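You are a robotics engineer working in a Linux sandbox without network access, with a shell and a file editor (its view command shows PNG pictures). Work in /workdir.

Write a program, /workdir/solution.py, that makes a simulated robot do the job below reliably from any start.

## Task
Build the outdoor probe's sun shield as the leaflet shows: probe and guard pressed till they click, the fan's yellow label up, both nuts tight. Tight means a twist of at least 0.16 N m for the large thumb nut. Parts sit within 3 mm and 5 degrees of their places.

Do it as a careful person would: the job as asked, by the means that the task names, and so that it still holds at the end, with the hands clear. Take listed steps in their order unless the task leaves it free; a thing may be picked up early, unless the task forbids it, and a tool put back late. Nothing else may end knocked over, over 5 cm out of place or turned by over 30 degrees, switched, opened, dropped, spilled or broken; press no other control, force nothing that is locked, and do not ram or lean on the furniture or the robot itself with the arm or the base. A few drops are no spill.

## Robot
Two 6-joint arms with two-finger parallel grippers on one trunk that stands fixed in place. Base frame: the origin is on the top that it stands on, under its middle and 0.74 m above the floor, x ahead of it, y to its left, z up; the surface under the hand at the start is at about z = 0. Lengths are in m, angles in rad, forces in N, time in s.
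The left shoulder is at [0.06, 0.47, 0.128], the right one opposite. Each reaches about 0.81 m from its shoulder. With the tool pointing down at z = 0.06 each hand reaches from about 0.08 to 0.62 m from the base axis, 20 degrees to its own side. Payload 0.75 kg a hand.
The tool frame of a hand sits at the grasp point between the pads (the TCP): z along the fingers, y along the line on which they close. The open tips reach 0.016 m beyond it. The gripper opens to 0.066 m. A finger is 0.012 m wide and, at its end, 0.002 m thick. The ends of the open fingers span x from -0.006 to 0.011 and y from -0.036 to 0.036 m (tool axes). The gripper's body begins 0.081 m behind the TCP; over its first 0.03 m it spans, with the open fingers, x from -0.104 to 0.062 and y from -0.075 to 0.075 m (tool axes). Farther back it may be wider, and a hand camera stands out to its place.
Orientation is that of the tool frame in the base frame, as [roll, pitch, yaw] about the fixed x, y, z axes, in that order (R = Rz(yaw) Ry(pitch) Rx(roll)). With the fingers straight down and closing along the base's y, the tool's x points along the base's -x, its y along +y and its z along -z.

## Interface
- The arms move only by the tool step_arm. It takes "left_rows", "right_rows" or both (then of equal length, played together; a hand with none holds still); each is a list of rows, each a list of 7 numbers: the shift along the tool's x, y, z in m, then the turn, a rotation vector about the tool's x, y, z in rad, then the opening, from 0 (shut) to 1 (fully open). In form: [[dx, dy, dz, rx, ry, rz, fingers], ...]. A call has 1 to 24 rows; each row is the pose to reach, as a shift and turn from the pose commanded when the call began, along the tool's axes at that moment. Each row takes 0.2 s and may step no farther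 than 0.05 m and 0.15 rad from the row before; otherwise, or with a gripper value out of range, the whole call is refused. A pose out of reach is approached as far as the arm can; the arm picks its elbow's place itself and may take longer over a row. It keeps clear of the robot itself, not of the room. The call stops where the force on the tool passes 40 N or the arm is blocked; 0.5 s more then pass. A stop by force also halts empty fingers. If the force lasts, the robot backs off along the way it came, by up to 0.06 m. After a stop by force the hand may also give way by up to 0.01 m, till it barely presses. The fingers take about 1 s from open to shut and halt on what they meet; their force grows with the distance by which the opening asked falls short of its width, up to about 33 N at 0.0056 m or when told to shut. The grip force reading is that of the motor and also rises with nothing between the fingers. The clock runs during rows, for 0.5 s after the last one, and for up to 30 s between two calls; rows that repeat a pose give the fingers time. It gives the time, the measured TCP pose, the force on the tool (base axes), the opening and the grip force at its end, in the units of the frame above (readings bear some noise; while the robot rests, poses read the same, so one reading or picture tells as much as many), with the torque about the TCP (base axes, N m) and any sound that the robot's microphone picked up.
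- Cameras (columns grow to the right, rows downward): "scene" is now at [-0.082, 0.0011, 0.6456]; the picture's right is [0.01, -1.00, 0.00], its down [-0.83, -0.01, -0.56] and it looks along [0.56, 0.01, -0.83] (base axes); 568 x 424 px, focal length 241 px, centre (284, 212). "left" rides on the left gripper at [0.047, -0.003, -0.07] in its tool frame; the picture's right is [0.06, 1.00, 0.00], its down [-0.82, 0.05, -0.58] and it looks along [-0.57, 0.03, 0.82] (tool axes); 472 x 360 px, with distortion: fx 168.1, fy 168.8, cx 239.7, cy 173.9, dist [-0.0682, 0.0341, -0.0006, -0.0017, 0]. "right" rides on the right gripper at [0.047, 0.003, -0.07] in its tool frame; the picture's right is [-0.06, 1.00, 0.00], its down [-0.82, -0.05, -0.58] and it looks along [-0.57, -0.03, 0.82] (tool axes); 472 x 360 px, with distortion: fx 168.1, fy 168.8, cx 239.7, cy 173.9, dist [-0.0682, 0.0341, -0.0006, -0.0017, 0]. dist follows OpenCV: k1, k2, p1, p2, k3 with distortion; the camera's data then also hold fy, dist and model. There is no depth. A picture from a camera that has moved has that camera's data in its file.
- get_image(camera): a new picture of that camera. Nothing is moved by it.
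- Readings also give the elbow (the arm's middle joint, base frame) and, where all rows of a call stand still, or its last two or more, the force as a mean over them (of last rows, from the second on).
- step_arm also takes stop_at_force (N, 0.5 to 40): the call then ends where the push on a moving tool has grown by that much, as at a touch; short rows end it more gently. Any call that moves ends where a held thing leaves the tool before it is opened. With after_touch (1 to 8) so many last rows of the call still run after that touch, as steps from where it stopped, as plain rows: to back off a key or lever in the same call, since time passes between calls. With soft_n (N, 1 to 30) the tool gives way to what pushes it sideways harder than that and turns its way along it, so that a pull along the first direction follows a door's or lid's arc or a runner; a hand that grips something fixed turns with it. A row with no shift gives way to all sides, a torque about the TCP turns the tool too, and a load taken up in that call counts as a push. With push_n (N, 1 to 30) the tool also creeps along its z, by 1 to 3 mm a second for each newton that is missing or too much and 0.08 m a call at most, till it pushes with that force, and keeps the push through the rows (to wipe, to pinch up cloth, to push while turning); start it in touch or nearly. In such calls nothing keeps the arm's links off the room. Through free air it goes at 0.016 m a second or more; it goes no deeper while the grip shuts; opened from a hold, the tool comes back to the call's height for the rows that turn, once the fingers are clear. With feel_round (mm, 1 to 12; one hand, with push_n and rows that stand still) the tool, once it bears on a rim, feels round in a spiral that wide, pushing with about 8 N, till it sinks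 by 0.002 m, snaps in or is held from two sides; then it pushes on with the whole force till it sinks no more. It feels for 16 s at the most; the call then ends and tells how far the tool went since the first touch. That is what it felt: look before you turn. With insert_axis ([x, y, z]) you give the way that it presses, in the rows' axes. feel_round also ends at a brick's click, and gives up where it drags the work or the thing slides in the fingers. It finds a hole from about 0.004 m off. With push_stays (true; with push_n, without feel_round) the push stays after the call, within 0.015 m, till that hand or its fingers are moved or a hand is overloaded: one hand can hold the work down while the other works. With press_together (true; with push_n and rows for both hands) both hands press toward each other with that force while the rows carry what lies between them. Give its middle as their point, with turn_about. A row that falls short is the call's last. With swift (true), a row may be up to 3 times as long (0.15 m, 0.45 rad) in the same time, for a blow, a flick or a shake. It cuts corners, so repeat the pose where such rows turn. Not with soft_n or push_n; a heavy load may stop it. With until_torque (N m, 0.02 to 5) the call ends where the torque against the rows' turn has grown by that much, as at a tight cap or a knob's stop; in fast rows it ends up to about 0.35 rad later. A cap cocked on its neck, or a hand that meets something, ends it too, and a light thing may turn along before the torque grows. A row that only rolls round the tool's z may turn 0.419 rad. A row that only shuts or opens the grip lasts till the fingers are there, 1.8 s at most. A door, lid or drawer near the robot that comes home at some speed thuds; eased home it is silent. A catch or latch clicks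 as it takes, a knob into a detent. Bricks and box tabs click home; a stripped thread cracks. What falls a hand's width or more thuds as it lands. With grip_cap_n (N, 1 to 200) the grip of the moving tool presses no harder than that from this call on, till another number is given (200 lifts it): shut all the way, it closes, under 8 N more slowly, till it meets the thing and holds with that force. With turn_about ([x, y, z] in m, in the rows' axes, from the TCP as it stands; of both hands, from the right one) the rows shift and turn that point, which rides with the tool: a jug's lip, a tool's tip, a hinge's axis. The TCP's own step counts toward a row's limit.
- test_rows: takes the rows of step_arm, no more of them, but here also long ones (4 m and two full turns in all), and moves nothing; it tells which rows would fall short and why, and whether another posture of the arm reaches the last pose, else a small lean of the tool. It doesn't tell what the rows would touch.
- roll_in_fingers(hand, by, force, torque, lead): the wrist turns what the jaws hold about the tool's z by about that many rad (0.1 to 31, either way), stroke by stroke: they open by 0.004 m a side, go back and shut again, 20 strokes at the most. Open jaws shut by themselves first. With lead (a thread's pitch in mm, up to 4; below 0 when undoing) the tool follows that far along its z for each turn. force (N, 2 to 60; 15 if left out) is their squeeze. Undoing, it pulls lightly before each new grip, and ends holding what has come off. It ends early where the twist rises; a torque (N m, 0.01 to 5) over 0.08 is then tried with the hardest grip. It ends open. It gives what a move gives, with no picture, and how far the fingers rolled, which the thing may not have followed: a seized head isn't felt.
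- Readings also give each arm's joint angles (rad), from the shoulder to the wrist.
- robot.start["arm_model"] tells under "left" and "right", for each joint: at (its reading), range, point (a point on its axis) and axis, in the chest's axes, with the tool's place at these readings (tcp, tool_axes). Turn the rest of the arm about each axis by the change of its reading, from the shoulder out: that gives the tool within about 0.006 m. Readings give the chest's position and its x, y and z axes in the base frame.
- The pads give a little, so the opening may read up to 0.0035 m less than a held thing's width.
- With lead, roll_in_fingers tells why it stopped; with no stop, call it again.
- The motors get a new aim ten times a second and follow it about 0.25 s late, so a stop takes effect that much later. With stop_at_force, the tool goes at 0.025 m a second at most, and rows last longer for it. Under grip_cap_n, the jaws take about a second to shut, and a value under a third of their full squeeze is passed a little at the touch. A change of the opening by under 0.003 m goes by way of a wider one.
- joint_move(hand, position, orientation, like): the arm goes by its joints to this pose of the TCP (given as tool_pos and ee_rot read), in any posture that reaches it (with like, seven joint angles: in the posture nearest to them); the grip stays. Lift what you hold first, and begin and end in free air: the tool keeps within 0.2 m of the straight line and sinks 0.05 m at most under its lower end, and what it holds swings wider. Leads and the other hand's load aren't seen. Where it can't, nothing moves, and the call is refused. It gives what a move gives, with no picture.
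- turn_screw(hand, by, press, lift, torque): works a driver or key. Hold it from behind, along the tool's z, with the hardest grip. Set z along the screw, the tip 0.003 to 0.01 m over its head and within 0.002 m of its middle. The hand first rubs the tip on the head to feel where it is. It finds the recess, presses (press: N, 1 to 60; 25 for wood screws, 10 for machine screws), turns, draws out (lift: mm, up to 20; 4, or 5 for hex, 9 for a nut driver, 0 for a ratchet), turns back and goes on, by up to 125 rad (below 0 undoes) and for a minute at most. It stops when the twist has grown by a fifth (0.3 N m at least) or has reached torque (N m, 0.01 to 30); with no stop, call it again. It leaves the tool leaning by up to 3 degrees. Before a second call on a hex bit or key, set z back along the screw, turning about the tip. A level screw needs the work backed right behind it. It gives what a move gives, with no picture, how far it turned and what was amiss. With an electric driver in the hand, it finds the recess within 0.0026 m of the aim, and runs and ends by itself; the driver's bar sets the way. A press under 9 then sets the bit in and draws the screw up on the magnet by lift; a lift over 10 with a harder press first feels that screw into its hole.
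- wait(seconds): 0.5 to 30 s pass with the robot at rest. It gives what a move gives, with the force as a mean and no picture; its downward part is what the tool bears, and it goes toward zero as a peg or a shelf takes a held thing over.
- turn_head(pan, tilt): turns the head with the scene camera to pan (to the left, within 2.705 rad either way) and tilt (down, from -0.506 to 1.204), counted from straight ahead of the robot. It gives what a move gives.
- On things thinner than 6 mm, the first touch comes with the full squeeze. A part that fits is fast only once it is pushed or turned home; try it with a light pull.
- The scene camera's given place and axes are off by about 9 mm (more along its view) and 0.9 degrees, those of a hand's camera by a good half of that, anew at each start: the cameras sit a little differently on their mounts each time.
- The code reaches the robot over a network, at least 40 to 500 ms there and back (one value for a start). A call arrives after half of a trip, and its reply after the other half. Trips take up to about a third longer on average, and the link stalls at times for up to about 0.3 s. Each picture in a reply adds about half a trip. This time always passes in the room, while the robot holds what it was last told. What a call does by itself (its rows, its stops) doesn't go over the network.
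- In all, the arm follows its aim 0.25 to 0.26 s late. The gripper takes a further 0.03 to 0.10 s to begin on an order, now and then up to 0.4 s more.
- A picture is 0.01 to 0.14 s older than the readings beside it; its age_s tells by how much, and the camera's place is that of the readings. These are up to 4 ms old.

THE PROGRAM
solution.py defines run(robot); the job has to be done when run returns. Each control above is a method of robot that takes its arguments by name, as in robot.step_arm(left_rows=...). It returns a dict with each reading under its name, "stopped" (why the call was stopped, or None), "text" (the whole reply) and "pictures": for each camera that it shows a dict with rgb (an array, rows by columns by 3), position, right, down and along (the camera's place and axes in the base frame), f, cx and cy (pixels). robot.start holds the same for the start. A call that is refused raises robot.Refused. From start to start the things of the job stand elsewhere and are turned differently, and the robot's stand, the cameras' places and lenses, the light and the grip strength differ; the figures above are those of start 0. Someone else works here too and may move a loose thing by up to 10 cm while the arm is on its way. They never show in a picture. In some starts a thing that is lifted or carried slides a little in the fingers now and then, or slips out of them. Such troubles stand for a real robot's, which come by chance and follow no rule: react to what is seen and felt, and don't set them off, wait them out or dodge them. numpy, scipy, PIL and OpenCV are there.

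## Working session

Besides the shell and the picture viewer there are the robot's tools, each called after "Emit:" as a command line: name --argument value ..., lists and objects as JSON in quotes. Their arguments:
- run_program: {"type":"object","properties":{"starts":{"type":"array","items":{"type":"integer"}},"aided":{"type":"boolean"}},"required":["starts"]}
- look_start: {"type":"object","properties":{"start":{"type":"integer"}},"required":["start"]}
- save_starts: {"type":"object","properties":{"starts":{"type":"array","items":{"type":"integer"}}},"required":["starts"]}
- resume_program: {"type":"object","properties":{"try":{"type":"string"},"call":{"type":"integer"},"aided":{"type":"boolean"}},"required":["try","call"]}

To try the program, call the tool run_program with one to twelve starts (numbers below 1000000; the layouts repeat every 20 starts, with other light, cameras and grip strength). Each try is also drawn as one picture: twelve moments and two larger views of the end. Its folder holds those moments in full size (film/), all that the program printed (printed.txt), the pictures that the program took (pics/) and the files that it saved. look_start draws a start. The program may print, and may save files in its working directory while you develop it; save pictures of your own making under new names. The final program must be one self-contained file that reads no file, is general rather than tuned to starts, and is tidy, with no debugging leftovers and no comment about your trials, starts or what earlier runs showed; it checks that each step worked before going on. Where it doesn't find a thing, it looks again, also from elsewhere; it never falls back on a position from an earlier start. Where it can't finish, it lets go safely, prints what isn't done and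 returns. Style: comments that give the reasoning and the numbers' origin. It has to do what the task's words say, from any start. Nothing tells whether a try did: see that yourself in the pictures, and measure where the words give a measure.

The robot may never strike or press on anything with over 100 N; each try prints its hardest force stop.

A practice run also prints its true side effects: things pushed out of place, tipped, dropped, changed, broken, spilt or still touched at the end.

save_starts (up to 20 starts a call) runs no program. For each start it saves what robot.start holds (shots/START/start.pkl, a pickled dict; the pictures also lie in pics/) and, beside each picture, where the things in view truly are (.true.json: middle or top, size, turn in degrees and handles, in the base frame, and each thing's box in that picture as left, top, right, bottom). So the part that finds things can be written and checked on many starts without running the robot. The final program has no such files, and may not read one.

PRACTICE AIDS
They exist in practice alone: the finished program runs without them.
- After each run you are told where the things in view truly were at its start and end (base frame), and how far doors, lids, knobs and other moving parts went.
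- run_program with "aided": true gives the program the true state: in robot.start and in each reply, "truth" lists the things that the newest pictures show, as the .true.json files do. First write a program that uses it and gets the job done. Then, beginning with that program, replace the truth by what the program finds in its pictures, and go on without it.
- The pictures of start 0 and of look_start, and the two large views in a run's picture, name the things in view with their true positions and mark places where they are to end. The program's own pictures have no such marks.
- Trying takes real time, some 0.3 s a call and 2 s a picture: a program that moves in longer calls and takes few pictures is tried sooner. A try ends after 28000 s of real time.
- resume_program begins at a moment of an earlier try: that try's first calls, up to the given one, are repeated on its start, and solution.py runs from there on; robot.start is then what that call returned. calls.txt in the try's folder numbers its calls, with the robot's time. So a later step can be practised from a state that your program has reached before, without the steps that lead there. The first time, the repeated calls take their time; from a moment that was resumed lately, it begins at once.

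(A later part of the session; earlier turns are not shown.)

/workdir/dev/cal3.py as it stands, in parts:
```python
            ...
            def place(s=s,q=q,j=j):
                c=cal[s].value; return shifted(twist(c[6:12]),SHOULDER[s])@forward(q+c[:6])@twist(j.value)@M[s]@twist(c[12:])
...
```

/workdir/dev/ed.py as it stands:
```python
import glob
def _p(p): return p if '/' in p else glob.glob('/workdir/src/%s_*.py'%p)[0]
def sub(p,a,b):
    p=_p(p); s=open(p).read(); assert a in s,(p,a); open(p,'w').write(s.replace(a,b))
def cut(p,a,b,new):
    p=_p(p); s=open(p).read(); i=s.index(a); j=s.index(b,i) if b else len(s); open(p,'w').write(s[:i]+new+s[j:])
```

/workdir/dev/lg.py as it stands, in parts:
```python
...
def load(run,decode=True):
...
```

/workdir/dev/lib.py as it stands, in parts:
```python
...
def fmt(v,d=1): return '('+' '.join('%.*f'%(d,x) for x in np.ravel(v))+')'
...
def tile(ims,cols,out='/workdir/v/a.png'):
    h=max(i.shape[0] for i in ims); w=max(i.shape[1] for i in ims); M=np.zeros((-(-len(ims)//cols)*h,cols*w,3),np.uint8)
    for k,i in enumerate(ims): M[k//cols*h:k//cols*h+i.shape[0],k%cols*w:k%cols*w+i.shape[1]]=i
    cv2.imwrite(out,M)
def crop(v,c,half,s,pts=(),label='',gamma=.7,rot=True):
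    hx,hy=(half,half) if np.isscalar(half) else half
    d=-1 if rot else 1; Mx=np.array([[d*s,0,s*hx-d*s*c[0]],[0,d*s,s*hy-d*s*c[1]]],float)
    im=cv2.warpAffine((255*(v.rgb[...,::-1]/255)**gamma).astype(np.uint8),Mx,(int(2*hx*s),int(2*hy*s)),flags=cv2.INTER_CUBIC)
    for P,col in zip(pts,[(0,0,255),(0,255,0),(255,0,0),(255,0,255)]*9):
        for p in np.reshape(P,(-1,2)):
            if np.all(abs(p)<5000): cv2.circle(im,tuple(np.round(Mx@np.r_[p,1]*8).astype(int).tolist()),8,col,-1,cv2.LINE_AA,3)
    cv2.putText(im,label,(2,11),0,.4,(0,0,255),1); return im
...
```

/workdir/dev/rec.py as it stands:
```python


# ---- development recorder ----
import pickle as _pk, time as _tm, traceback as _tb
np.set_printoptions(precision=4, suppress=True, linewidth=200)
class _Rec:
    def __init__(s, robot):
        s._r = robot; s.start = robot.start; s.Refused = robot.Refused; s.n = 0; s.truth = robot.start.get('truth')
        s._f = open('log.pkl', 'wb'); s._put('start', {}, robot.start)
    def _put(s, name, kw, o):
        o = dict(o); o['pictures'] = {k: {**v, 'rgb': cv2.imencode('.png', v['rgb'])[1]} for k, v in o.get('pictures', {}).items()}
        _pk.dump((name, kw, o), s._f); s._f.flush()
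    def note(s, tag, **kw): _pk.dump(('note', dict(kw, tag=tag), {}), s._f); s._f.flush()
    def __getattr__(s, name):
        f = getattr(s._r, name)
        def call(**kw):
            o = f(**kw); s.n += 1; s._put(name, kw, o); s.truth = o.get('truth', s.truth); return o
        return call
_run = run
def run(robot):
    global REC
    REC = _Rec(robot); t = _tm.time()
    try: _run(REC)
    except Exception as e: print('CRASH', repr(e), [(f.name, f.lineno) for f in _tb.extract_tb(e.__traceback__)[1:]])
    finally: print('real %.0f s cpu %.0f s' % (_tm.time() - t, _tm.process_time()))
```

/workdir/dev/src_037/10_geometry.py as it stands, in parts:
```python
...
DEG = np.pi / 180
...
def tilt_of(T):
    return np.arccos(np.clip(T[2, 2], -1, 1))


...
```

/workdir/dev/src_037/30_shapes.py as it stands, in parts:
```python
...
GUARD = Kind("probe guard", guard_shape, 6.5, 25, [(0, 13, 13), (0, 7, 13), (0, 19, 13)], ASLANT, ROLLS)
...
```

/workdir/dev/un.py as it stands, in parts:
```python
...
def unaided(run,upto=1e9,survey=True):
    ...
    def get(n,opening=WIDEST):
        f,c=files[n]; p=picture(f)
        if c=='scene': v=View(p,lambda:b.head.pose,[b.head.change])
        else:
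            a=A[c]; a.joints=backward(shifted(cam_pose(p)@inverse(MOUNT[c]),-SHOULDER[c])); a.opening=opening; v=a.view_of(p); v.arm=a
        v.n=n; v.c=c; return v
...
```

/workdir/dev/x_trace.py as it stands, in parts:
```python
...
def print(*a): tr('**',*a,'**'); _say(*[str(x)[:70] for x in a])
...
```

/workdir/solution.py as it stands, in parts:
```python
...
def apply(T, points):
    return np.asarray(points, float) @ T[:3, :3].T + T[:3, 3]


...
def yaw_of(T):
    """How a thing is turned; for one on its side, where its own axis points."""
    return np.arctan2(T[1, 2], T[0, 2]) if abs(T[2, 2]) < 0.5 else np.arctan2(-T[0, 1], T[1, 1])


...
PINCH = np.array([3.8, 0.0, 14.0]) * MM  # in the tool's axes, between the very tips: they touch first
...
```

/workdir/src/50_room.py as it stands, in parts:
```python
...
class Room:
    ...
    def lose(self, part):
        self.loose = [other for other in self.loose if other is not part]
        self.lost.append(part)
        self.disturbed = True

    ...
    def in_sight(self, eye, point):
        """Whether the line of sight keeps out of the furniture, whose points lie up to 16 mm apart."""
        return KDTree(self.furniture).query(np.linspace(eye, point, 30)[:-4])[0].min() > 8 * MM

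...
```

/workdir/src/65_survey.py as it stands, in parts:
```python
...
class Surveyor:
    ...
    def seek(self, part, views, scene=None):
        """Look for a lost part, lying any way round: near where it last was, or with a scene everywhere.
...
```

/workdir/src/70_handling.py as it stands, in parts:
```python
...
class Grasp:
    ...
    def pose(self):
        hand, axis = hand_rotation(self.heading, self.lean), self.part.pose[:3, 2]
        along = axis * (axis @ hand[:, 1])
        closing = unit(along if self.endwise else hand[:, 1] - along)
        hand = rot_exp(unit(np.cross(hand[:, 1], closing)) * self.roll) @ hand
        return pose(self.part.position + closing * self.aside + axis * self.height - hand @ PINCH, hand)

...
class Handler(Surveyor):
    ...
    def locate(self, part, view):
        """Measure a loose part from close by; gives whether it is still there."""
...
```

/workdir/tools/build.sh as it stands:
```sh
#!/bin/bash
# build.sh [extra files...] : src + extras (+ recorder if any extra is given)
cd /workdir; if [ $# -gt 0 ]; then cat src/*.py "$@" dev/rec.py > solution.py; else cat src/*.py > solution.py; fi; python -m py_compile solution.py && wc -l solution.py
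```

View /workdir/v/a.png

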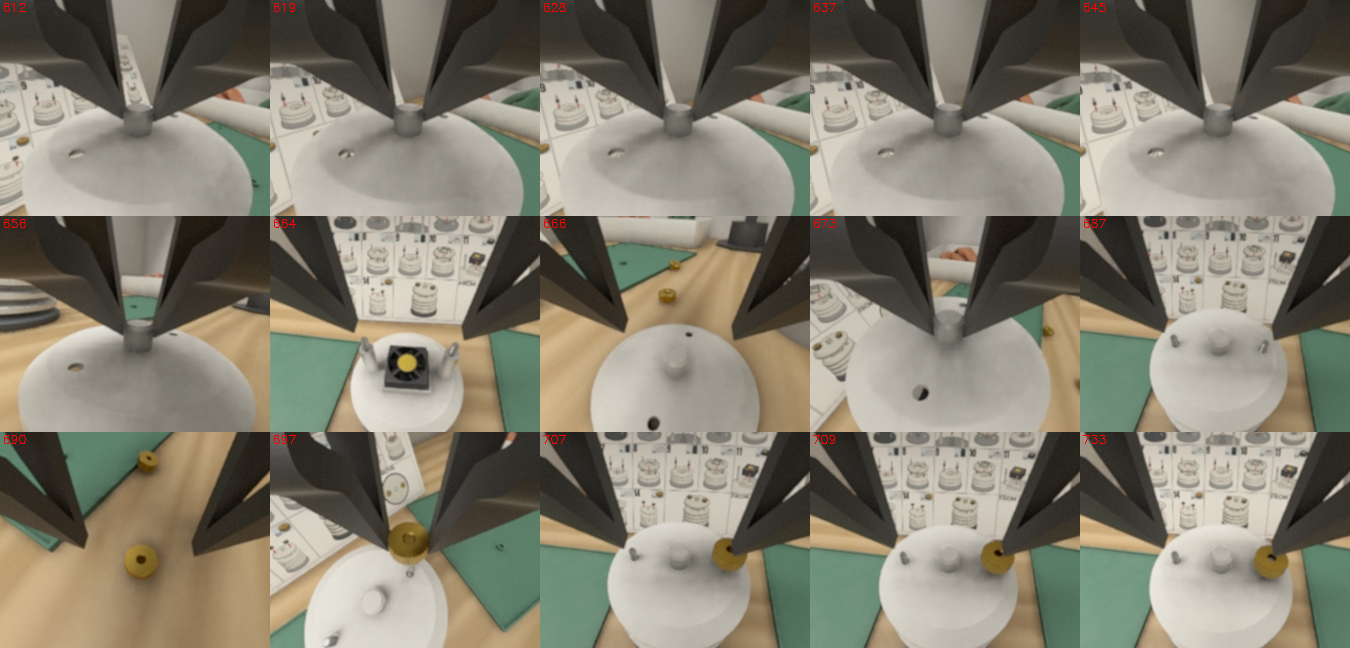

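```bash
cd /workdir && cat src/85_nuts.py; for r in runs/035_start18{9,0} runs/035_start19{0,2,3,9}; do grep -E "^1[78] " $r/trace.txt 2>/dev/null | grep -i -E "tw|pull|Nm|roll" | cut -c1-260; done
```

```text
# ----------------------------------------------------------------------------
# Tightening the nuts
# ----------------------------------------------------------------------------

PITCH = 1 * MM  # a nut sinks by 6 mm in six turns
STROKE = 2.85  # the wrist rolls from minus this to plus this, just inside its range
# A nut is held near the axis that the wrist rolls about, yet away from the fingertips' back edge.
NUT_PINCH = np.array([1.3, 0.0, 14.0]) * MM
# N m at the wrist: 0.16 are asked, and friction blurs the measure by some 0.05. A weak grip slips
# on the knurl before the twist that is aimed at; the more often it has, the less is asked of it.
SEATED, TIGHT_ENOUGH, TIGHT = 0.14, 0.22, 0.28


class Tightener(Builder):
    def at_nut(self, nut, work):
        """Put the open fingers round a nut, the wrist wound back; do this work, and take them away."""
        arm, stack, view = self.left, self.room.stack, self.look_at_stack()
        share, place = settle([view], nut_shape, [stack.pose @ nut.pose], [MM, MM, 0.5 * MM, FIXED, FIXED, FIXED])
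        if share < 0.5:
            if nut.position[2] > THREAD_START - 2 * PITCH:  # so high it may have come off
                stack.fitted.remove(nut)
                self.room.lose(Part(NUT, stack.pose @ nut.pose))
            self.look_again()
            raise Setback("a thumb nut is not seen on its rod")
        point = apply(place, 8.5 * MM * UP)  # high on the knurl, as the hand goes down with the nut
        for lean in np.arange(6) * DEG:  # straight from above, unless the arm is too short for that
            turn = hand_rotation(arm.bearing(point), lean) @ rot_z(-STROKE)
            goal = pose(point - turn @ NUT_PINCH, turn)
            if arm.spare_reach(goal) > 0.025:
                break
        arm.fingers = NUT.width + PLAY
        self.go(arm, arm.raised(shifted(goal, UP * 0.018)))
        done = (arm.sink_to(goal, NUT_PINCH) or length(arm.miss(goal, NUT_PINCH)) < 2 * MM) and work(nut)
        self.let_go(arm, NUT.width + PLAY, 0.025)
        return done

    def run_down(self, nut):
        """Spin the nut in long strokes; gives whether it has begun to turn harder.

        If it creeps off the middle of the fingers, it pulls the hand aside: then look again.
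        """
        arm, seat = self.left, self.room.stack.top
        for stroke in range(8):
            if stroke:
                arm.grip(NUT.width + PLAY, rest=2)
                arm.roll(-STROKE)
            arm.grip(0, rest=2)
            start = arm.joints[5]
            free = arm.roll(STROKE, until_torque=0.12)
            nut.pose[2, 3] = max(seat, nut.position[2] - PITCH * (arm.joints[5] - start) / (2 * np.pi))
            if not free:
                return True
            if length(arm.miss(arm.goal, NUT_PINCH)[:2]) > 3.5 * MM or arm.opening < NUT.width - 4 * MM:
                break
        return False

    def pull_tight(self, nut):
        """Turn the nut on in small steps; gives the twist that it took within a sixth of a turn.

        The torque reading wanders by 0.1 N m, so the twist is taken from how much more the wrist
        lags behind its aim than it does with open fingers. Bearing down keeps the foot from turning.
        """
        arm = self.left
        arm.roll(arm.told[5] + 0.15, 0.05)
        free_lag, last, twists = arm.told[5] - arm.joints[5], arm.told[5] + 1.0, [0.0]
        arm.grip(0)
        arm.press(6, NUT_PINCH)
        while np.mean(twists[-2:]) < TIGHT and arm.told[5] < last:
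            arm.roll(arm.told[5] + (0.1 if twists[-1] < 0.6 * TIGHT else 0.04), 0.05)
            twists.append(STIFFNESS[5] * (arm.told[5] - arm.joints[5] - free_lag))
        arm.press(0)
        return np.convolve(twists, (0.5, 0.5)).max()

    def tighten(self, nut):
        seat = self.room.stack.top
        down, slips = nut.position[2] <= seat, 0
        for _ in range(12):
            taken = (down or self.at_nut(nut, self.run_down)) and self.at_nut(nut, self.pull_tight)
            if taken >= max(TIGHT_ENOUGH, TIGHT - 0.02 * (1 + slips)):
                nut.pose[2, 3] = seat
                return
            down = taken > SEATED
            slips += down
        raise Setback("a thumb nut does not come tight")
```

```bash
cd /workdir && python - <<'E'
exec(open('dev/ed.py').read())
sub('85','''                nut.pose[2, 3] = seat
                return
''','''                nut.pose[2, 3] = seat
                print(f"A thumb nut has taken a twist of {taken:.2f} N m.")
                return
''')
E
cat > /tmp/a.py <<'E'
exec(open('/workdir/dev/lib.py').read())
for r in ('035_start189','035_start190','035_start192','035_start193','035_start199'):
    L=[x for x in lg.load('/workdir/runs/'+r)[1:] if x[0]=='step_arm' and 'left_rows' in x[1]][-260:]; seqs=[]; cur=[]
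    for name,kw,o in L:
        row=kw['left_rows'][-1]
        if row[:5]==[0]*5 and 0<row[5]<.16: cur.append((row[5],o['left_joint angles'][-1],o['left_ft_torque'][2],row[6]))
        if row[6]>.1 and len(cur)>2: seqs.append(np.array(cur)); cur=[]
    print(r[-3:],' | '.join('lag %.2f read %.2f (free %.2f)'%(10*(s[1:,0].sum()-(s[-1,1]-s[0,1])),s[-2:,2].mean(),s[0,2]) for s in seqs))
E
OMP_NUM_THREADS=1 python /tmp/a.py; awk 'length>120' src/*.py
```

```text
189 lag 6.15 read 0.33 (free 0.00) | lag 2.43 read 0.29 (free -0.01) | lag 6.38 read 0.28 (free 0.00)
190 lag 10.83 read 0.30 (free -0.01) | lag 2.44 read 0.32 (free 0.03) | lag 9.19 read 0.33 (free 0.01)
192 lag 2.41 read 0.29 (free 0.00) | lag 6.46 read 0.29 (free 0.05) | lag 2.42 read 0.34 (free 0.02)
193 lag 21.93 read 0.05 (free -0.02) | lag 2.52 read 0.27 (free 0.00) | lag 2.40 read 0.29 (free 0.06) | lag 4.46 read 0.33 (free -0.01)
199 lag 2.46 read 0.28 (free 0.00) | lag 2.41 read 0.28 (free 0.03) | lag 2.37 read 0.29 (free 0.01)
```

```bash
cd /workdir && cp -r src dev/src_038 && tools/build.sh && cat > /tmp/a.py <<'E'
exec(open('/workdir/dev/un.py').read())
b=unaided('037_start208'); g=[p for p in b.room.loose if p.kind is GUARD][0]
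for n in (104,106,109): v=b.get(n); print(n,b.room.in_sight(v.place()[:3,3],g.middle))
print(b.locate(g,b.get(102)),fmt(g.position*1e3))
for ns in ((104,106),(104,106,109),()):
    b.room.lose(g); print(b.seek(g,[b.get(n) for n in ns]),fmt(g.position*1e3),tilt_of(g.pose)/DEG)
E
OMP_NUM_THREADS=1 python /tmp/a.py
```

```text
2355 solution.py
104 True
106 True
109 False
True (457.3 -308.0 0.0)
True (457.4 -305.3 0.0) 2.0930518217647736e-05
True (457.3 -304.8 0.0) 2.0561592220437957e-05
False (457.3 -304.8 0.0) 2.0561592220437957e-05
```

Emit:
run_program --starts '[219,220,221,222,223,224,225,226,227,228]' --aided false

```text
start 219: the program ran to its end; ended at 1520 s after 796 calls; force stops 0; side effects: none; picture: runs/038_start219/film.png
truly, at the start (base frame, m): shield foot middle [0.397, 0.117, 0.073], turned -96.0 degrees; louvre ring middle [0.3, 0.446, 0.012], turned -88.0 degrees; short spacer middle [0.171, -0.121, 0.008], turned -6.0 degrees; short spacer middle [0.27, -0.151, 0.013], turned 26.0 degrees; louvre ring middle [0.19, 0.184, 0.007], turned -135.0 degrees; short spacer middle [0.344, 0.016, 0.008], turned -126.0 degrees; short spacer middle [0.277, -0.083, 0.013], turned 114.0 degrees; louvre ring middle [0.44, 0.45, 0.012], turned -88.0 degrees; short spacer middle [0.331, -0.036, 0.013], turned 106.0 degrees; short spacer middle [0.405, -0.2, 0.013], turned -81.0 degrees; fan deck middle [0.368, 0.297, 0.017], turned 75.0 degrees; small fan middle [0.131, -0.009, 0.01], turned 136.0 degrees; shield roof middle [0.432, -0.083, 0.019], turned -90.0 degrees; long spacer middle [0.282, 0.049, 0.019], turned -115.0 degrees; long spacer middle [0.157, -0.282, 0.019], turned 179.0 degrees; long probe middle [0.141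, -0.125, 0.022], turned -95.0 degrees
truly, at the end (base frame, m): shield foot middle [0.396, 0.123, 0.073], turned -102.0 degrees; louvre ring middle [0.397, 0.123, 0.032], turned 78.0 degrees; louvre ring middle [0.396, 0.122, 0.05], turned -102.0 degrees; louvre ring middle [0.396, 0.122, 0.069], turned -101.0 degrees; fan deck middle [0.396, 0.123, 0.092], turned 79.0 degrees; shield roof middle [0.396, 0.122, 0.135], turned -102.0 degrees; large thumb nut middle [0.388, 0.086, 0.141], turned 157.0 degrees; large thumb nut middle [0.404, 0.16, 0.141], turned 83.0 degrees; green t-shirt middle [0.307, -0.488, 0.039], its own corners (two of the hem, then the upper outer ends) [[0.388, -0.493, 0.006], [0.312, -0.511, 0.005], [0.291, -0.39, 0.005], [0.368, -0.561, 0.007]], the middle of its top edge [0.215, -0.435, 0.006], 17% lying open; washing basket middle [0.422, -0.478, 0.043], turned -90.0 degrees; green parts board middle [0.372, 0.378, 0.005], turned -88.0 degrees; orange t-shirt middle [0.514, -0.459, 0.039], its own corners (two of the hem, then the upper outer ends) [[0.49, -0.399, 0.005], [0.537, -0.45, 0.005], [0.504, -0.567, 0.005], [0.475, -0.484, 0.005]], the middle of its top edge [0.493, -0.475, 0.081], 17% lying open; blue plug middle [0.319, 0.69, 0.006], turned 90.0 degrees; red plug middle [0.277, 0.702, 0.006], turned 90.0 degrees; green plug middle [0.193, 0.695, 0.006], turned 90.0 degrees; orange plug middle [0.235, 0.73, 0.006], turned 90.0 degrees
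A thumb nut has taken a twist of 0.30 N m.
Setback: the fingers do not get hold of the thumb nut
A thumb nut has taken a twist of 0.28 N m.
A thumb nut has taken a twist of 0.34 N m.
The sun shield is built.

start 220: the program ran to its end; ended at 1582 s after 727 calls; force stops 0; side effects: none; picture: runs/038_start220/film.png
truly, at the start (base frame, m): shield foot middle [0.367, 0.107, 0.073], turned -90.0 degrees; louvre ring middle [0.269, 0.362, 0.012], turned 20.0 degrees; short spacer middle [0.4, -0.283, 0.013], turned 159.0 degrees; short spacer middle [0.276, -0.041, 0.013], turned -76.0 degrees; louvre ring middle [0.231, 0.134, 0.007], turned 90.0 degrees; short spacer middle [0.34, -0.149, 0.013], turned -76.0 degrees; louvre ring middle [0.409, 0.444, 0.012], turned -85.0 degrees; short spacer middle [0.422, 0.004, 0.008], turned -77.0 degrees; fan deck middle [0.421, 0.304, 0.017], turned -85.0 degrees; small fan middle [0.485, 0.095, 0.01], turned 47.0 degrees; shield roof middle [0.432, -0.083, 0.019], turned -90.0 degrees; long spacer middle [0.37, -0.304, 0.019], turned 140.0 degrees; long spacer middle [0.373, -0.187, 0.024], turned 149.0 degrees; long probe middle [0.178, -0.209, 0.022], turned -161.0 degrees; sintered probe guard middle [0.234, 0.224, 0.018], turned 169.0 degrees; large thumb nut middle [0.098, -0.157, 0.007], turned 95.0 degrees
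truly, at the end (base frame, m): shield foot middle [0.358, 0.101, 0.073], turned -99.0 degrees; louvre ring middle [0.358, 0.101, 0.032], turned -100.0 degrees; louvre ring middle [0.359, 0.101, 0.069], turned 81.0 degrees; louvre ring middle [0.358, 0.1, 0.05], turned -99.0 degrees; fan deck middle [0.358, 0.102, 0.092], turned -99.0 degrees; shield roof middle [0.358, 0.1, 0.135], turned -99.0 degrees; large thumb nut middle [0.365, 0.139, 0.141], turned 86.0 degrees; large thumb nut middle [0.352, 0.064, 0.141], turned -156.0 degrees; green t-shirt middle [0.307, -0.488, 0.039], its own corners (two of the hem, then the upper outer ends) [[0.388, -0.493, 0.006], [0.312, -0.511, 0.005], [0.291, -0.39, 0.005], [0.368, -0.561, 0.007]], the middle of its top edge [0.215, -0.435, 0.006], 17% lying open; washing basket middle [0.422, -0.478, 0.043], turned -90.0 degrees; green parts board middle [0.346, 0.368, 0.005], turned -85.0 degrees; orange t-shirt middle [0.514, -0.459, 0.039], its own corners (two of the hem, then the upper outer ends) [[0.49, -0.399, 0.005], [0.537, -0.45, 0.005], [0.504, -0.567, 0.005], [0.475, -0.484, 0.005]], the middle of its top edge [0.493, -0.475, 0.081], 17% lying open; blue plug middle [0.319, 0.69, 0.006], turned 90.0 degrees; red plug middle [0.277, 0.702, 0.006], turned 90.0 degrees; green plug middle [0.193, 0.695, 0.006], turned 90.0 degrees; orange plug middle [0.235, 0.73, 0.006], turned 90.0 degrees
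A thumb nut has taken a twist of 0.28 N m.
A thumb nut has taken a twist of 0.32 N m.
A thumb nut has taken a twist of 0.29 N m.
The sun shield is built.

start 221: the program ran to its end; ended at 1672 s after 816 calls; force stops 0; side effects: none; picture: runs/038_start221/film.png
truly, at the start (base frame, m): shield foot middle [0.395, 0.092, 0.073], turned -86.0 degrees; louvre ring middle [0.259, 0.424, 0.012], turned -79.0 degrees; short spacer middle [0.246, 0.05, 0.008], turned 151.0 degrees; louvre ring middle [0.285, 0.286, 0.012], turned -79.0 degrees; short spacer middle [0.415, -0.193, 0.013], turned -56.0 degrees; short spacer middle [0.519, -0.231, 0.008], turned -14.0 degrees; louvre ring middle [0.396, 0.45, 0.012], turned -79.0 degrees; short spacer middle [0.299, -0.266, 0.013], turned -88.0 degrees; fan deck middle [0.422, 0.313, 0.017], turned -79.0 degrees; small fan middle [0.114, -0.119, 0.01], turned -65.0 degrees; shield roof middle [0.423, -0.098, 0.019], turned -176.0 degrees; long spacer middle [0.1, -0.199, 0.019], turned -34.0 degrees; long spacer middle [0.563, -0.189, 0.019], turned -119.0 degrees; long probe middle [0.34, -0.012, 0.027], turned 118.0 degrees; sintered probe guard middle [0.146, 0.123, 0.013], turned 60.0 degrees; large thumb nut middle [0.341, -0.258, 0.012], turned 93.0 degrees
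truly, at the end (base frame, m): shield foot middle [0.382, 0.089, 0.073], turned -102.0 degrees; louvre ring middle [0.382, 0.088, 0.032], turned 78.0 degrees; louvre ring middle [0.382, 0.089, 0.05], turned 78.0 degrees; louvre ring middle [0.382, 0.089, 0.069], turned 78.0 degrees; fan deck middle [0.382, 0.089, 0.092], turned -102.0 degrees; shield roof middle [0.382, 0.088, 0.135], turned -102.0 degrees; large thumb nut middle [0.389, 0.126, 0.141], turned 149.0 degrees; large thumb nut middle [0.374, 0.051, 0.141], turned -3.0 degrees; green t-shirt middle [0.307, -0.488, 0.039], its own corners (two of the hem, then the upper outer ends) [[0.388, -0.493, 0.006], [0.312, -0.511, 0.005], [0.291, -0.39, 0.005], [0.368, -0.561, 0.007]], the middle of its top edge [0.215, -0.435, 0.006], 17% lying open; washing basket middle [0.422, -0.478, 0.043], turned -90.0 degrees; green parts board middle [0.341, 0.368, 0.005], turned -79.0 degrees; orange t-shirt middle [0.514, -0.459, 0.039], its own corners (two of the hem, then the upper outer ends) [[0.49, -0.399, 0.005], [0.537, -0.45, 0.005], [0.504, -0.567, 0.005], [0.475, -0.484, 0.005]], the middle of its top edge [0.493, -0.475, 0.081], 17% lying open; blue plug middle [0.319, 0.69, 0.006], turned 90.0 degrees; red plug middle [0.277, 0.702, 0.006], turned 90.0 degrees; green plug middle [0.193, 0.695, 0.006], turned 90.0 degrees; orange plug middle [0.235, 0.73, 0.006], turned 90.0 degrees
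Setback: the probe guard is not as it was
Setback: the louvre ring does not go on
Setback: the louvre ring has slipped out of the fingers
A thumb nut has taken a twist of 0.33 N m.
A thumb nut has taken a twist of 0.29 N m.
A thumb nut has taken a twist of 0.36 N m.
The sun shield is built.

start 222: the program ran to its end; ended at 1595 s after 709 calls; force stops 0; side effects: none; picture: runs/038_start222/film.png
truly, at the start (base frame, m): shield foot middle [0.369, 0.101, 0.073], turned -90.0 degrees; louvre ring middle [0.287, 0.422, 0.012], turned -95.0 degrees; short spacer middle [0.652, -0.189, 0.008], turned -149.0 degrees; short spacer middle [0.219, 0.131, 0.008], turned -138.0 degrees; louvre ring middle [0.261, 0.274, 0.012], turned -172.0 degrees; short spacer middle [0.134, -0.235, 0.008], turned 150.0 degrees; short spacer middle [0.436, -0.245, 0.013], turned 24.0 degrees; louvre ring middle [0.426, 0.41, 0.012], turned -95.0 degrees; short spacer middle [0.197, 0.027, 0.008], turned -54.0 degrees; short spacer middle [0.252, 0.068, 0.008], turned 150.0 degrees; fan deck middle [0.413, 0.27, 0.017], turned -95.0 degrees; small fan middle [0.108, -0.167, 0.01], turned 88.0 degrees; shield roof middle [0.432, -0.083, 0.019], turned -90.0 degrees; long spacer middle [0.326, -0.078, 0.024], turned -10.0 degrees; long spacer middle [0.293, -0.169, 0.024], turned -150.0 degrees; long probe middle [0.498, 0.134, 0.022], turned 146.0 degrees
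truly, at the end (base frame, m): shield foot middle [0.368, 0.104, 0.073], turned -89.0 degrees; louvre ring middle [0.368, 0.103, 0.032], turned -89.0 degrees; louvre ring middle [0.369, 0.104, 0.05], turned 91.0 degrees; louvre ring middle [0.369, 0.103, 0.069], turned -89.0 degrees; fan deck middle [0.369, 0.103, 0.092], turned -89.0 degrees; shield roof middle [0.369, 0.104, 0.135], turned -89.0 degrees; large thumb nut middle [0.369, 0.066, 0.141], turned 134.0 degrees; large thumb nut middle [0.368, 0.142, 0.141], turned 155.0 degrees; green t-shirt middle [0.307, -0.488, 0.039], its own corners (two of the hem, then the upper outer ends) [[0.388, -0.493, 0.006], [0.312, -0.511, 0.005], [0.291, -0.39, 0.005], [0.368, -0.561, 0.007]], the middle of its top edge [0.215, -0.435, 0.006], 17% lying open; washing basket middle [0.422, -0.478, 0.043], turned -90.0 degrees; green parts board middle [0.35, 0.346, 0.005], turned -95.0 degrees; orange t-shirt middle [0.514, -0.459, 0.039], its own corners (two of the hem, then the upper outer ends) [[0.49, -0.399, 0.005], [0.537, -0.45, 0.005], [0.504, -0.567, 0.005], [0.475, -0.484, 0.005]], the middle of its top edge [0.493, -0.475, 0.081], 17% lying open; blue plug middle [0.319, 0.69, 0.006], turned 90.0 degrees; red plug middle [0.277, 0.702, 0.006], turned 90.0 degrees; green plug middle [0.193, 0.695, 0.006], turned 90.0 degrees; orange plug middle [0.235, 0.73, 0.006], turned 90.0 degrees
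A thumb nut has taken a twist of 0.33 N m.
A thumb nut has taken a twist of 0.32 N m.
A thumb nut has taken a twist of 0.37 N m.
The sun shield is built.

start 223: the program ran to its end; ended at 1707 s after 876 calls; force stops 0; side effects: none; picture: runs/038_start223/film.png
truly, at the start (base frame, m): shield foot middle [0.393, 0.071, 0.073], turned 172.0 degrees; louvre ring middle [0.283, 0.391, 0.012], turned -92.0 degrees; short spacer middle [0.156, 0.033, 0.008], turned -50.0 degrees; short spacer middle [0.232, -0.032, 0.008], turned -51.0 degrees; louvre ring middle [0.279, 0.252, 0.012], turned -92.0 degrees; short spacer middle [0.316, -0.353, 0.008], turned -110.0 degrees; short spacer middle [0.437, -0.244, 0.013], turned 164.0 degrees; louvre ring middle [0.423, 0.388, 0.012], turned -92.0 degrees; short spacer middle [0.193, -0.14, 0.008], turned -7.0 degrees; short spacer middle [0.256, 0.081, 0.008], turned -111.0 degrees; fan deck middle [0.419, 0.248, 0.017], turned -92.0 degrees; small fan middle [0.296, -0.277, 0.015], turned 121.0 degrees; shield roof middle [0.432, -0.133, 0.019], turned -90.0 degrees; long spacer middle [0.617, -0.315, 0.019], turned -77.0 degrees; long spacer middle [0.215, -0.336, 0.019], turned -78.0 degrees; long probe middle [0.129, 0.096, 0.022], turned -37.0 degrees
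truly, at the end (base frame, m): shield foot middle [0.387, 0.078, 0.073], turned 172.0 degrees; louvre ring middle [0.388, 0.078, 0.032], turned -8.0 degrees; louvre ring middle [0.387, 0.079, 0.05], turned -8.0 degrees; louvre ring middle [0.387, 0.078, 0.069], turned 173.0 degrees; fan deck middle [0.387, 0.078, 0.092], turned -8.0 degrees; shield roof middle [0.388, 0.078, 0.135], turned -8.0 degrees; large thumb nut middle [0.425, 0.073, 0.141], turned 176.0 degrees; large thumb nut middle [0.35, 0.083, 0.141], turned -57.0 degrees; green t-shirt middle [0.307, -0.538, 0.039], its own corners (two of the hem, then the upper outer ends) [[0.388, -0.542, 0.006], [0.312, -0.561, 0.005], [0.291, -0.44, 0.005], [0.368, -0.611, 0.007]], the middle of its top edge [0.215, -0.485, 0.006], 17% lying open; washing basket middle [0.422, -0.528, 0.043], turned -90.0 degrees; orange t-shirt middle [0.515, -0.509, 0.039], its own corners (two of the hem, then the upper outer ends) [[0.49, -0.449, 0.005], [0.537, -0.5, 0.005], [0.504, -0.616, 0.005], [0.476, -0.533, 0.005]], the middle of its top edge [0.493, -0.525, 0.081], 17% lying open; green parts board middle [0.351, 0.32, 0.005], turned -92.0 degrees; blue plug middle [0.319, 0.64, 0.006], turned 90.0 degrees; red plug middle [0.277, 0.652, 0.006], turned 90.0 degrees; green plug middle [0.193, 0.645, 0.006], turned 90.0 degrees; orange plug middle [0.235, 0.68, 0.006], turned 90.0 degrees
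Setback: the thumb nut is not as it was
A thumb nut has taken a twist of 0.30 N m.
A thumb nut has taken a twist of 0.30 N m.
A thumb nut has taken a twist of 0.31 N m.
The sun shield is built.

start 224: the program ran to its end; ended at 1588 s after 791 calls; force stops 0; side effects: none; picture: runs/038_start224/film.png
truly, at the start (base frame, m): shield foot middle [0.362, 0.098, 0.073], turned 101.0 degrees; louvre ring middle [0.263, 0.446, 0.012], turned -85.0 degrees; short spacer middle [0.233, -0.283, 0.013], turned 61.0 degrees; short spacer middle [0.581, -0.189, 0.008], turned 164.0 degrees; louvre ring middle [0.275, 0.307, 0.012], turned -85.0 degrees; short spacer middle [0.266, -0.073, 0.013], turned 139.0 degrees; short spacer middle [0.155, -0.189, 0.008], turned -24.0 degrees; louvre ring middle [0.402, 0.459, 0.012], turned -85.0 degrees; short spacer middle [0.329, -0.272, 0.013], turned -159.0 degrees; short spacer middle [0.663, -0.206, 0.008], turned 135.0 degrees; fan deck middle [0.415, 0.32, 0.017], turned -85.0 degrees; small fan middle [0.219, 0.122, 0.01], turned 40.0 degrees; shield roof middle [0.432, -0.083, 0.019], turned -90.0 degrees; long spacer middle [0.272, -0.028, 0.024], turned 29.0 degrees; long spacer middle [0.269, -0.259, 0.024], turned 133.0 degrees; long probe middle [0.521, -0.148, 0.022], turned -22.0 degrees
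truly, at the end (base frame, m): shield foot middle [0.364, 0.099, 0.073], turned 104.0 degrees; louvre ring middle [0.364, 0.099, 0.032], turned -76.0 degrees; louvre ring middle [0.364, 0.1, 0.05], turned -76.0 degrees; louvre ring middle [0.364, 0.099, 0.069], turned -75.0 degrees; fan deck middle [0.364, 0.099, 0.092], turned -76.0 degrees; shield roof middle [0.364, 0.099, 0.135], turned -76.0 degrees; large thumb nut middle [0.373, 0.062, 0.141], turned 122.0 degrees; large thumb nut middle [0.354, 0.136, 0.141], turned -153.0 degrees; green t-shirt middle [0.307, -0.488, 0.039], its own corners (two of the hem, then the upper outer ends) [[0.388, -0.493, 0.006], [0.312, -0.511, 0.005], [0.291, -0.39, 0.005], [0.368, -0.561, 0.007]], the middle of its top edge [0.215, -0.435, 0.006], 17% lying open; washing basket middle [0.422, -0.478, 0.043], turned -90.0 degrees; green parts board middle [0.339, 0.383, 0.005], turned -85.0 degrees; orange t-shirt middle [0.514, -0.459, 0.039], its own corners (two of the hem, then the upper outer ends) [[0.49, -0.399, 0.005], [0.537, -0.45, 0.005], [0.504, -0.567, 0.005], [0.475, -0.484, 0.005]], the middle of its top edge [0.493, -0.475, 0.081], 17% lying open; blue plug middle [0.319, 0.69, 0.006], turned 90.0 degrees; red plug middle [0.277, 0.702, 0.006], turned 90.0 degrees; green plug middle [0.193, 0.695, 0.006], turned 90.0 degrees; orange plug middle [0.235, 0.73, 0.006], turned 90.0 degrees
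A thumb nut has taken a twist of 0.28 N m.
A thumb nut has taken a twist of 0.32 N m.
A thumb nut has taken a twist of 0.39 N m.
The sun shield is built.

start 225: the program ran to its end; ended at 1372 s after 705 calls; force stops 0; side effects: none; picture: runs/038_start225/film.png
truly, at the start (base frame, m): shield foot middle [0.378, 0.105, 0.073], turned -89.0 degrees; louvre ring middle [0.263, 0.444, 0.012], turned -83.0 degrees; short spacer middle [0.134, -0.089, 0.008], turned 27.0 degrees; short spacer middle [0.335, -0.021, 0.013], turned 175.0 degrees; louvre ring middle [0.28, 0.305, 0.012], turned -83.0 degrees; short spacer middle [0.152, -0.195, 0.008], turned -132.0 degrees; short spacer middle [0.196, -0.053, 0.008], turned 26.0 degrees; louvre ring middle [0.402, 0.461, 0.012], turned -83.0 degrees; short spacer middle [0.269, 0.193, 0.008], turned -50.0 degrees; short spacer middle [0.5, 0.026, 0.008], turned 2.0 degrees; fan deck middle [0.419, 0.322, 0.017], turned -83.0 degrees; small fan middle [0.42, -0.218, 0.015], turned -94.0 degrees; shield roof middle [0.432, -0.083, 0.019], turned -90.0 degrees; long spacer middle [0.47, 0.106, 0.019], turned 129.0 degrees; long spacer middle [0.281, -0.111, 0.024], turned 33.0 degrees; long probe middle [0.5, 0.072, 0.022], turned -5.0 degrees
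truly, at the end (base frame, m): shield foot middle [0.372, 0.104, 0.073], turned -96.0 degrees; louvre ring middle [0.371, 0.104, 0.032], turned -96.0 degrees; louvre ring middle [0.372, 0.104, 0.05], turned -96.0 degrees; louvre ring middle [0.372, 0.103, 0.069], turned -96.0 degrees; fan deck middle [0.372, 0.103, 0.092], turned -96.0 degrees; shield roof middle [0.372, 0.104, 0.135], turned -96.0 degrees; large thumb nut middle [0.376, 0.142, 0.141], turned 96.0 degrees; large thumb nut middle [0.367, 0.066, 0.141], turned -17.0 degrees; green t-shirt middle [0.307, -0.488, 0.039], its own corners (two of the hem, then the upper outer ends) [[0.388, -0.493, 0.006], [0.312, -0.511, 0.005], [0.291, -0.39, 0.005], [0.368, -0.561, 0.007]], the middle of its top edge [0.215, -0.435, 0.006], 17% lying open; washing basket middle [0.422, -0.478, 0.043], turned -90.0 degrees; green parts board middle [0.341, 0.383, 0.005], turned -83.0 degrees; orange t-shirt middle [0.514, -0.459, 0.039], its own corners (two of the hem, then the upper outer ends) [[0.49, -0.399, 0.005], [0.537, -0.45, 0.005], [0.504, -0.567, 0.005], [0.475, -0.484, 0.005]], the middle of its top edge [0.493, -0.475, 0.081], 17% lying open; blue plug middle [0.319, 0.69, 0.006], turned 90.0 degrees; red plug middle [0.277, 0.702, 0.006], turned 90.0 degrees; green parts board middle [0.367, -0.148, 0.008], turned -90.0 degrees
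A thumb nut has taken a twist of 0.28 N m.
A thumb nut has taken a twist of 0.30 N m.
A thumb nut has taken a twist of 0.33 N m.
The sun shield is built.

start 226: the program ran to its end; ended at 1494 s after 756 calls; force stops 0; side effects: none; picture: runs/038_start226/film.png
truly, at the start (base frame, m): shield foot middle [0.253, 0.106, 0.073], turned -7.0 degrees; louvre ring middle [0.303, 0.432, 0.012], turned -90.0 degrees; short spacer middle [0.481, -0.303, 0.008], turned 67.0 degrees; short spacer middle [0.546, -0.166, 0.008], turned -69.0 degrees; louvre ring middle [0.302, 0.292, 0.012], turned -90.0 degrees; short spacer middle [0.253, -0.03, 0.013], turned 143.0 degrees; short spacer middle [0.27, -0.194, 0.013], turned 58.0 degrees; louvre ring middle [0.443, 0.431, 0.012], turned -90.0 degrees; short spacer middle [0.43, 0.007, 0.008], turned 172.0 degrees; short spacer middle [0.167, -0.281, 0.008], turned -166.0 degrees; fan deck middle [0.442, 0.291, 0.017], turned -90.0 degrees; small fan middle [0.343, -0.218, 0.015], turned 18.0 degrees; shield roof middle [0.432, -0.083, 0.019], turned -90.0 degrees; long spacer middle [0.45, 0.045, 0.019], turned -3.0 degrees; long spacer middle [0.385, -0.279, 0.024], turned -93.0 degrees; long probe middle [0.233, -0.146, 0.027], turned -96.0 degrees
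truly, at the end (base frame, m): shield foot middle [0.237, 0.102, 0.073], turned -20.0 degrees; louvre ring middle [0.237, 0.103, 0.032], turned -20.0 degrees; louvre ring middle [0.237, 0.102, 0.05], turned -20.0 degrees; louvre ring middle [0.237, 0.102, 0.069], turned -20.0 degrees; fan deck middle [0.236, 0.102, 0.092], turned -20.0 degrees; shield roof middle [0.236, 0.102, 0.135], turned 160.0 degrees; large thumb nut middle [0.272, 0.089, 0.141], turned -149.0 degrees; large thumb nut middle [0.201, 0.115, 0.141], turned -27.0 degrees; green t-shirt middle [0.307, -0.488, 0.039], its own corners (two of the hem, then the upper outer ends) [[0.388, -0.493, 0.006], [0.312, -0.511, 0.005], [0.291, -0.39, 0.005], [0.368, -0.561, 0.007]], the middle of its top edge [0.215, -0.435, 0.006], 17% lying open; washing basket middle [0.422, -0.478, 0.043], turned -90.0 degrees; green parts board middle [0.372, 0.362, 0.005], turned -90.0 degrees; orange t-shirt middle [0.514, -0.459, 0.039], its own corners (two of the hem, then the upper outer ends) [[0.49, -0.399, 0.005], [0.537, -0.45, 0.005], [0.504, -0.567, 0.005], [0.475, -0.484, 0.005]], the middle of its top edge [0.493, -0.475, 0.081], 17% lying open; blue plug middle [0.319, 0.69, 0.006], turned 90.0 degrees; red plug middle [0.277, 0.702, 0.006], turned 90.0 degrees; green plug middle [0.193, 0.695, 0.006], turned 90.0 degrees; orange plug middle [0.235, 0.73, 0.006], turned 90.0 degrees
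A thumb nut has taken a twist of 0.37 N m.
A thumb nut has taken a twist of 0.38 N m.
A thumb nut has taken a twist of 0.32 N m.
The sun shield is built.

start 227: the program ran to its end; ended at 1525 s after 756 calls; force stops 0; side effects: none; picture: runs/038_start227/film.png
truly, at the start (base frame, m): shield foot middle [0.366, 0.106, 0.073], turned 84.0 degrees; louvre ring middle [0.29, 0.445, 0.012], turned -99.0 degrees; short spacer middle [0.345, -0.213, 0.013], turned 172.0 degrees; short spacer middle [0.189, -0.244, 0.008], turned 135.0 degrees; louvre ring middle [0.267, 0.306, 0.012], turned -99.0 degrees; short spacer middle [0.347, -0.164, 0.013], turned 107.0 degrees; short spacer middle [0.424, -0.221, 0.013], turned 74.0 degrees; louvre ring middle [0.428, 0.422, 0.012], turned -99.0 degrees; short spacer middle [0.192, -0.065, 0.008], turned 94.0 degrees; fan deck middle [0.405, 0.284, 0.017], turned -99.0 degrees; small fan middle [0.597, -0.163, 0.01], turned -129.0 degrees; shield roof middle [0.432, -0.083, 0.019], turned -90.0 degrees; long spacer middle [0.326, -0.058, 0.024], turned -55.0 degrees; long spacer middle [0.587, -0.241, 0.019], turned -156.0 degrees; sintered probe guard middle [0.279, -0.231, 0.018], turned -114.0 degrees; large thumb nut middle [0.149, 0.165, 0.007], turned -43.0 degrees
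truly, at the end (base frame, m): shield foot middle [0.373, 0.121, 0.073], turned 85.0 degrees; louvre ring middle [0.373, 0.121, 0.032], turned 85.0 degrees; louvre ring middle [0.372, 0.12, 0.05], turned -95.0 degrees; louvre ring middle [0.373, 0.121, 0.069], turned 85.0 degrees; fan deck middle [0.374, 0.121, 0.092], turned -95.0 degrees; shield roof middle [0.373, 0.12, 0.135], turned -95.0 degrees; large thumb nut middle [0.376, 0.159, 0.141], turned -51.0 degrees; large thumb nut middle [0.37, 0.083, 0.141], turned 44.0 degrees; green t-shirt middle [0.307, -0.488, 0.039], its own corners (two of the hem, then the upper outer ends) [[0.388, -0.493, 0.006], [0.312, -0.511, 0.005], [0.291, -0.39, 0.005], [0.368, -0.561, 0.007]], the middle of its top edge [0.215, -0.435, 0.006], 17% lying open; washing basket middle [0.422, -0.478, 0.043], turned -90.0 degrees; green parts board middle [0.348, 0.364, 0.005], turned -99.0 degrees; orange t-shirt middle [0.514, -0.459, 0.039], its own corners (two of the hem, then the upper outer ends) [[0.49, -0.399, 0.005], [0.537, -0.45, 0.005], [0.504, -0.567, 0.005], [0.475, -0.484, 0.005]], the middle of its top edge [0.493, -0.475, 0.081], 17% lying open; blue plug middle [0.319, 0.69, 0.006], turned 90.0 degrees; red plug middle [0.277, 0.702, 0.006], turned 90.0 degrees; green plug middle [0.193, 0.695, 0.006], turned 90.0 degrees; orange plug middle [0.235, 0.73, 0.006], turned 90.0 degrees
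A thumb nut has taken a twist of 0.31 N m.
A thumb nut has taken a twist of 0.29 N m.
A thumb nut has taken a twist of 0.29 N m.
The sun shield is built.

start 228: the program ran to its end; ended at 1646 s after 899 calls; force stops 0; side effects: none; picture: runs/038_start228/film.png
truly, at the start (base frame, m): shield foot middle [0.386, 0.132, 0.073], turned 86.0 degrees; louvre ring middle [0.294, 0.44, 0.012], turned -90.0 degrees; short spacer middle [0.431, -0.033, 0.013], turned -154.0 degrees; short spacer middle [0.099, -0.252, 0.008], turned -8.0 degrees; louvre ring middle [0.294, 0.3, 0.012], turned -90.0 degrees; short spacer middle [0.375, -0.207, 0.013], turned 117.0 degrees; short spacer middle [0.43, 0.004, 0.008], turned -9.0 degrees; louvre ring middle [0.434, 0.439, 0.012], turned -90.0 degrees; short spacer middle [0.633, -0.192, 0.008], turned -60.0 degrees; fan deck middle [0.434, 0.299, 0.017], turned -90.0 degrees; small fan middle [0.446, -0.121, 0.015], turned -167.0 degrees; shield roof middle [0.164, 0.094, 0.014], turned -96.0 degrees; long spacer middle [0.081, -0.099, 0.019], turned -65.0 degrees; long spacer middle [0.312, -0.252, 0.024], turned -83.0 degrees; long probe middle [0.203, -0.174, 0.022], turned -52.0 degrees; large thumb nut middle [0.366, -0.097, 0.012], turned 63.0 degrees
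truly, at the end (base frame, m): shield foot middle [0.385, 0.132, 0.073], turned 86.0 degrees; louvre ring middle [0.294, 0.44, 0.012], turned -90.0 degrees; short spacer middle [0.431, -0.033, 0.013], turned -154.0 degrees; louvre ring middle [0.294, 0.3, 0.012], turned -90.0 degrees; short spacer middle [0.375, -0.207, 0.013], turned 117.0 degrees; louvre ring middle [0.434, 0.439, 0.012], turned -90.0 degrees; short spacer middle [0.633, -0.192, 0.008], turned -60.0 degrees; short spacer middle [0.129, 0.004, 0.008], turned -27.0 degrees; fan deck middle [0.434, 0.299, 0.017], turned -90.0 degrees; small fan middle [0.446, -0.121, 0.015], turned -167.0 degrees; shield roof middle [0.164, 0.094, 0.014], turned -96.0 degrees; long spacer middle [0.081, -0.099, 0.019], turned -65.0 degrees; long spacer middle [0.312, -0.252, 0.024], turned -83.0 degrees; sintered probe guard middle [0.167, -0.038, 0.013], turned 84.0 degrees; large thumb nut middle [0.366, -0.097, 0.012], turned 63.0 degrees; large thumb nut middle [0.409, -0.248, 0.012], turned 10.0 degrees
Setback: the probe does not go home
Setback: the probe guard is not as it was
Setback: the probe guard does not go on
Setback: the probe guard does not go on
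Setback: the probe guard does not go on
Setback: the probe guard does not go on
Setback: the probe guard does not go on
Setback: the probe guard does not go on
Setback: the probe guard does not go on
Setback: the probe guard does not go on
Setback: the probe guard does not go home
Setback: the probe guard does not go on
Setback: the probe guard does not go on
Setback: the probe guard does not go on
Setback: the probe guard does not go on
Not done: the probe guard is not on, the louvre ring is not on, the short spacer is not on, the short spacer is not on, the louvre ring is not on, the short spacer is not on, the short spacer is not on, the louvre ring is not on, the short spacer is not on, the short spacer is not on, the fan deck is not on, the fan is not on, the long spacer is not on, the long spacer is not on, the roof is not on, the thumb nut is not on, the thumb nut is not on, the nuts are not both tight
```

```bash
cd /workdir && cp solution.py dev/solution_038.py; cat > /tmp/a.py <<'E'
exec(open('/workdir/dev/un.py').read())
b=unaided('038_start228'); ims=[]
print(fmt(b.room.stack.position*1e3),yaw_of(b.room.stack.pose)/DEG)
for a in b.arms: print(a.side,fmt(a.errors.value[:6]/DEG),fmt(a.errors.value[6:]*1e3),'mount',fmt(a.mount.change.value*1e3))
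for n in [n for n in b.ns if 60<n<260][:20]:
    v=b.get(n); print(n,v.c[0],fmt(apply(v.arm.pose,PINCH)*1e3,0),end=' '); ims.append(crop(v,(240,160),(100,100),1.4,[],str(n)))
tile(ims,5)
E
OMP_NUM_THREADS=1 python /tmp/a.py
```

```text
(379.5 129.5 0.0) 85.99999999999999
left (-0.8 0.1 0.4 1.7 0.2 -4.6) (0.5 -1.2 0.5 -1.2 -5.0 -2.2) mount (2.1 4.5 0.2 -2.6 1.1 -1.4)
right (0.3 0.2 -0.3 -2.3 3.7 -1.9) (1.5 -0.1 3.9 -8.1 4.4 0.8) mount (-0.3 -2.5 11.2 0.7 4.9 -4.0)
61 l (286 40 173) 64 l (196 61 173) 66 l (218 192 177) 70 l (363 130 177) 73 l (192 -176 65) 84 l (377 130 61) 103 l (159 -39 38) 113 l (363 129 177) 116 l (160 -41 68) 126 l (377 128 62) 140 l (364 130 179) 144 r (458 -305 48) 154 r (158 -39 38) 166 l (159 -39 49) 168 l (158 -39 74) 171 l (160 -40 74) 173 l (158 -39 73) 179 r (94 -81 36) 188 r (161 -38 40) 200 l (158 -40 49) 
```

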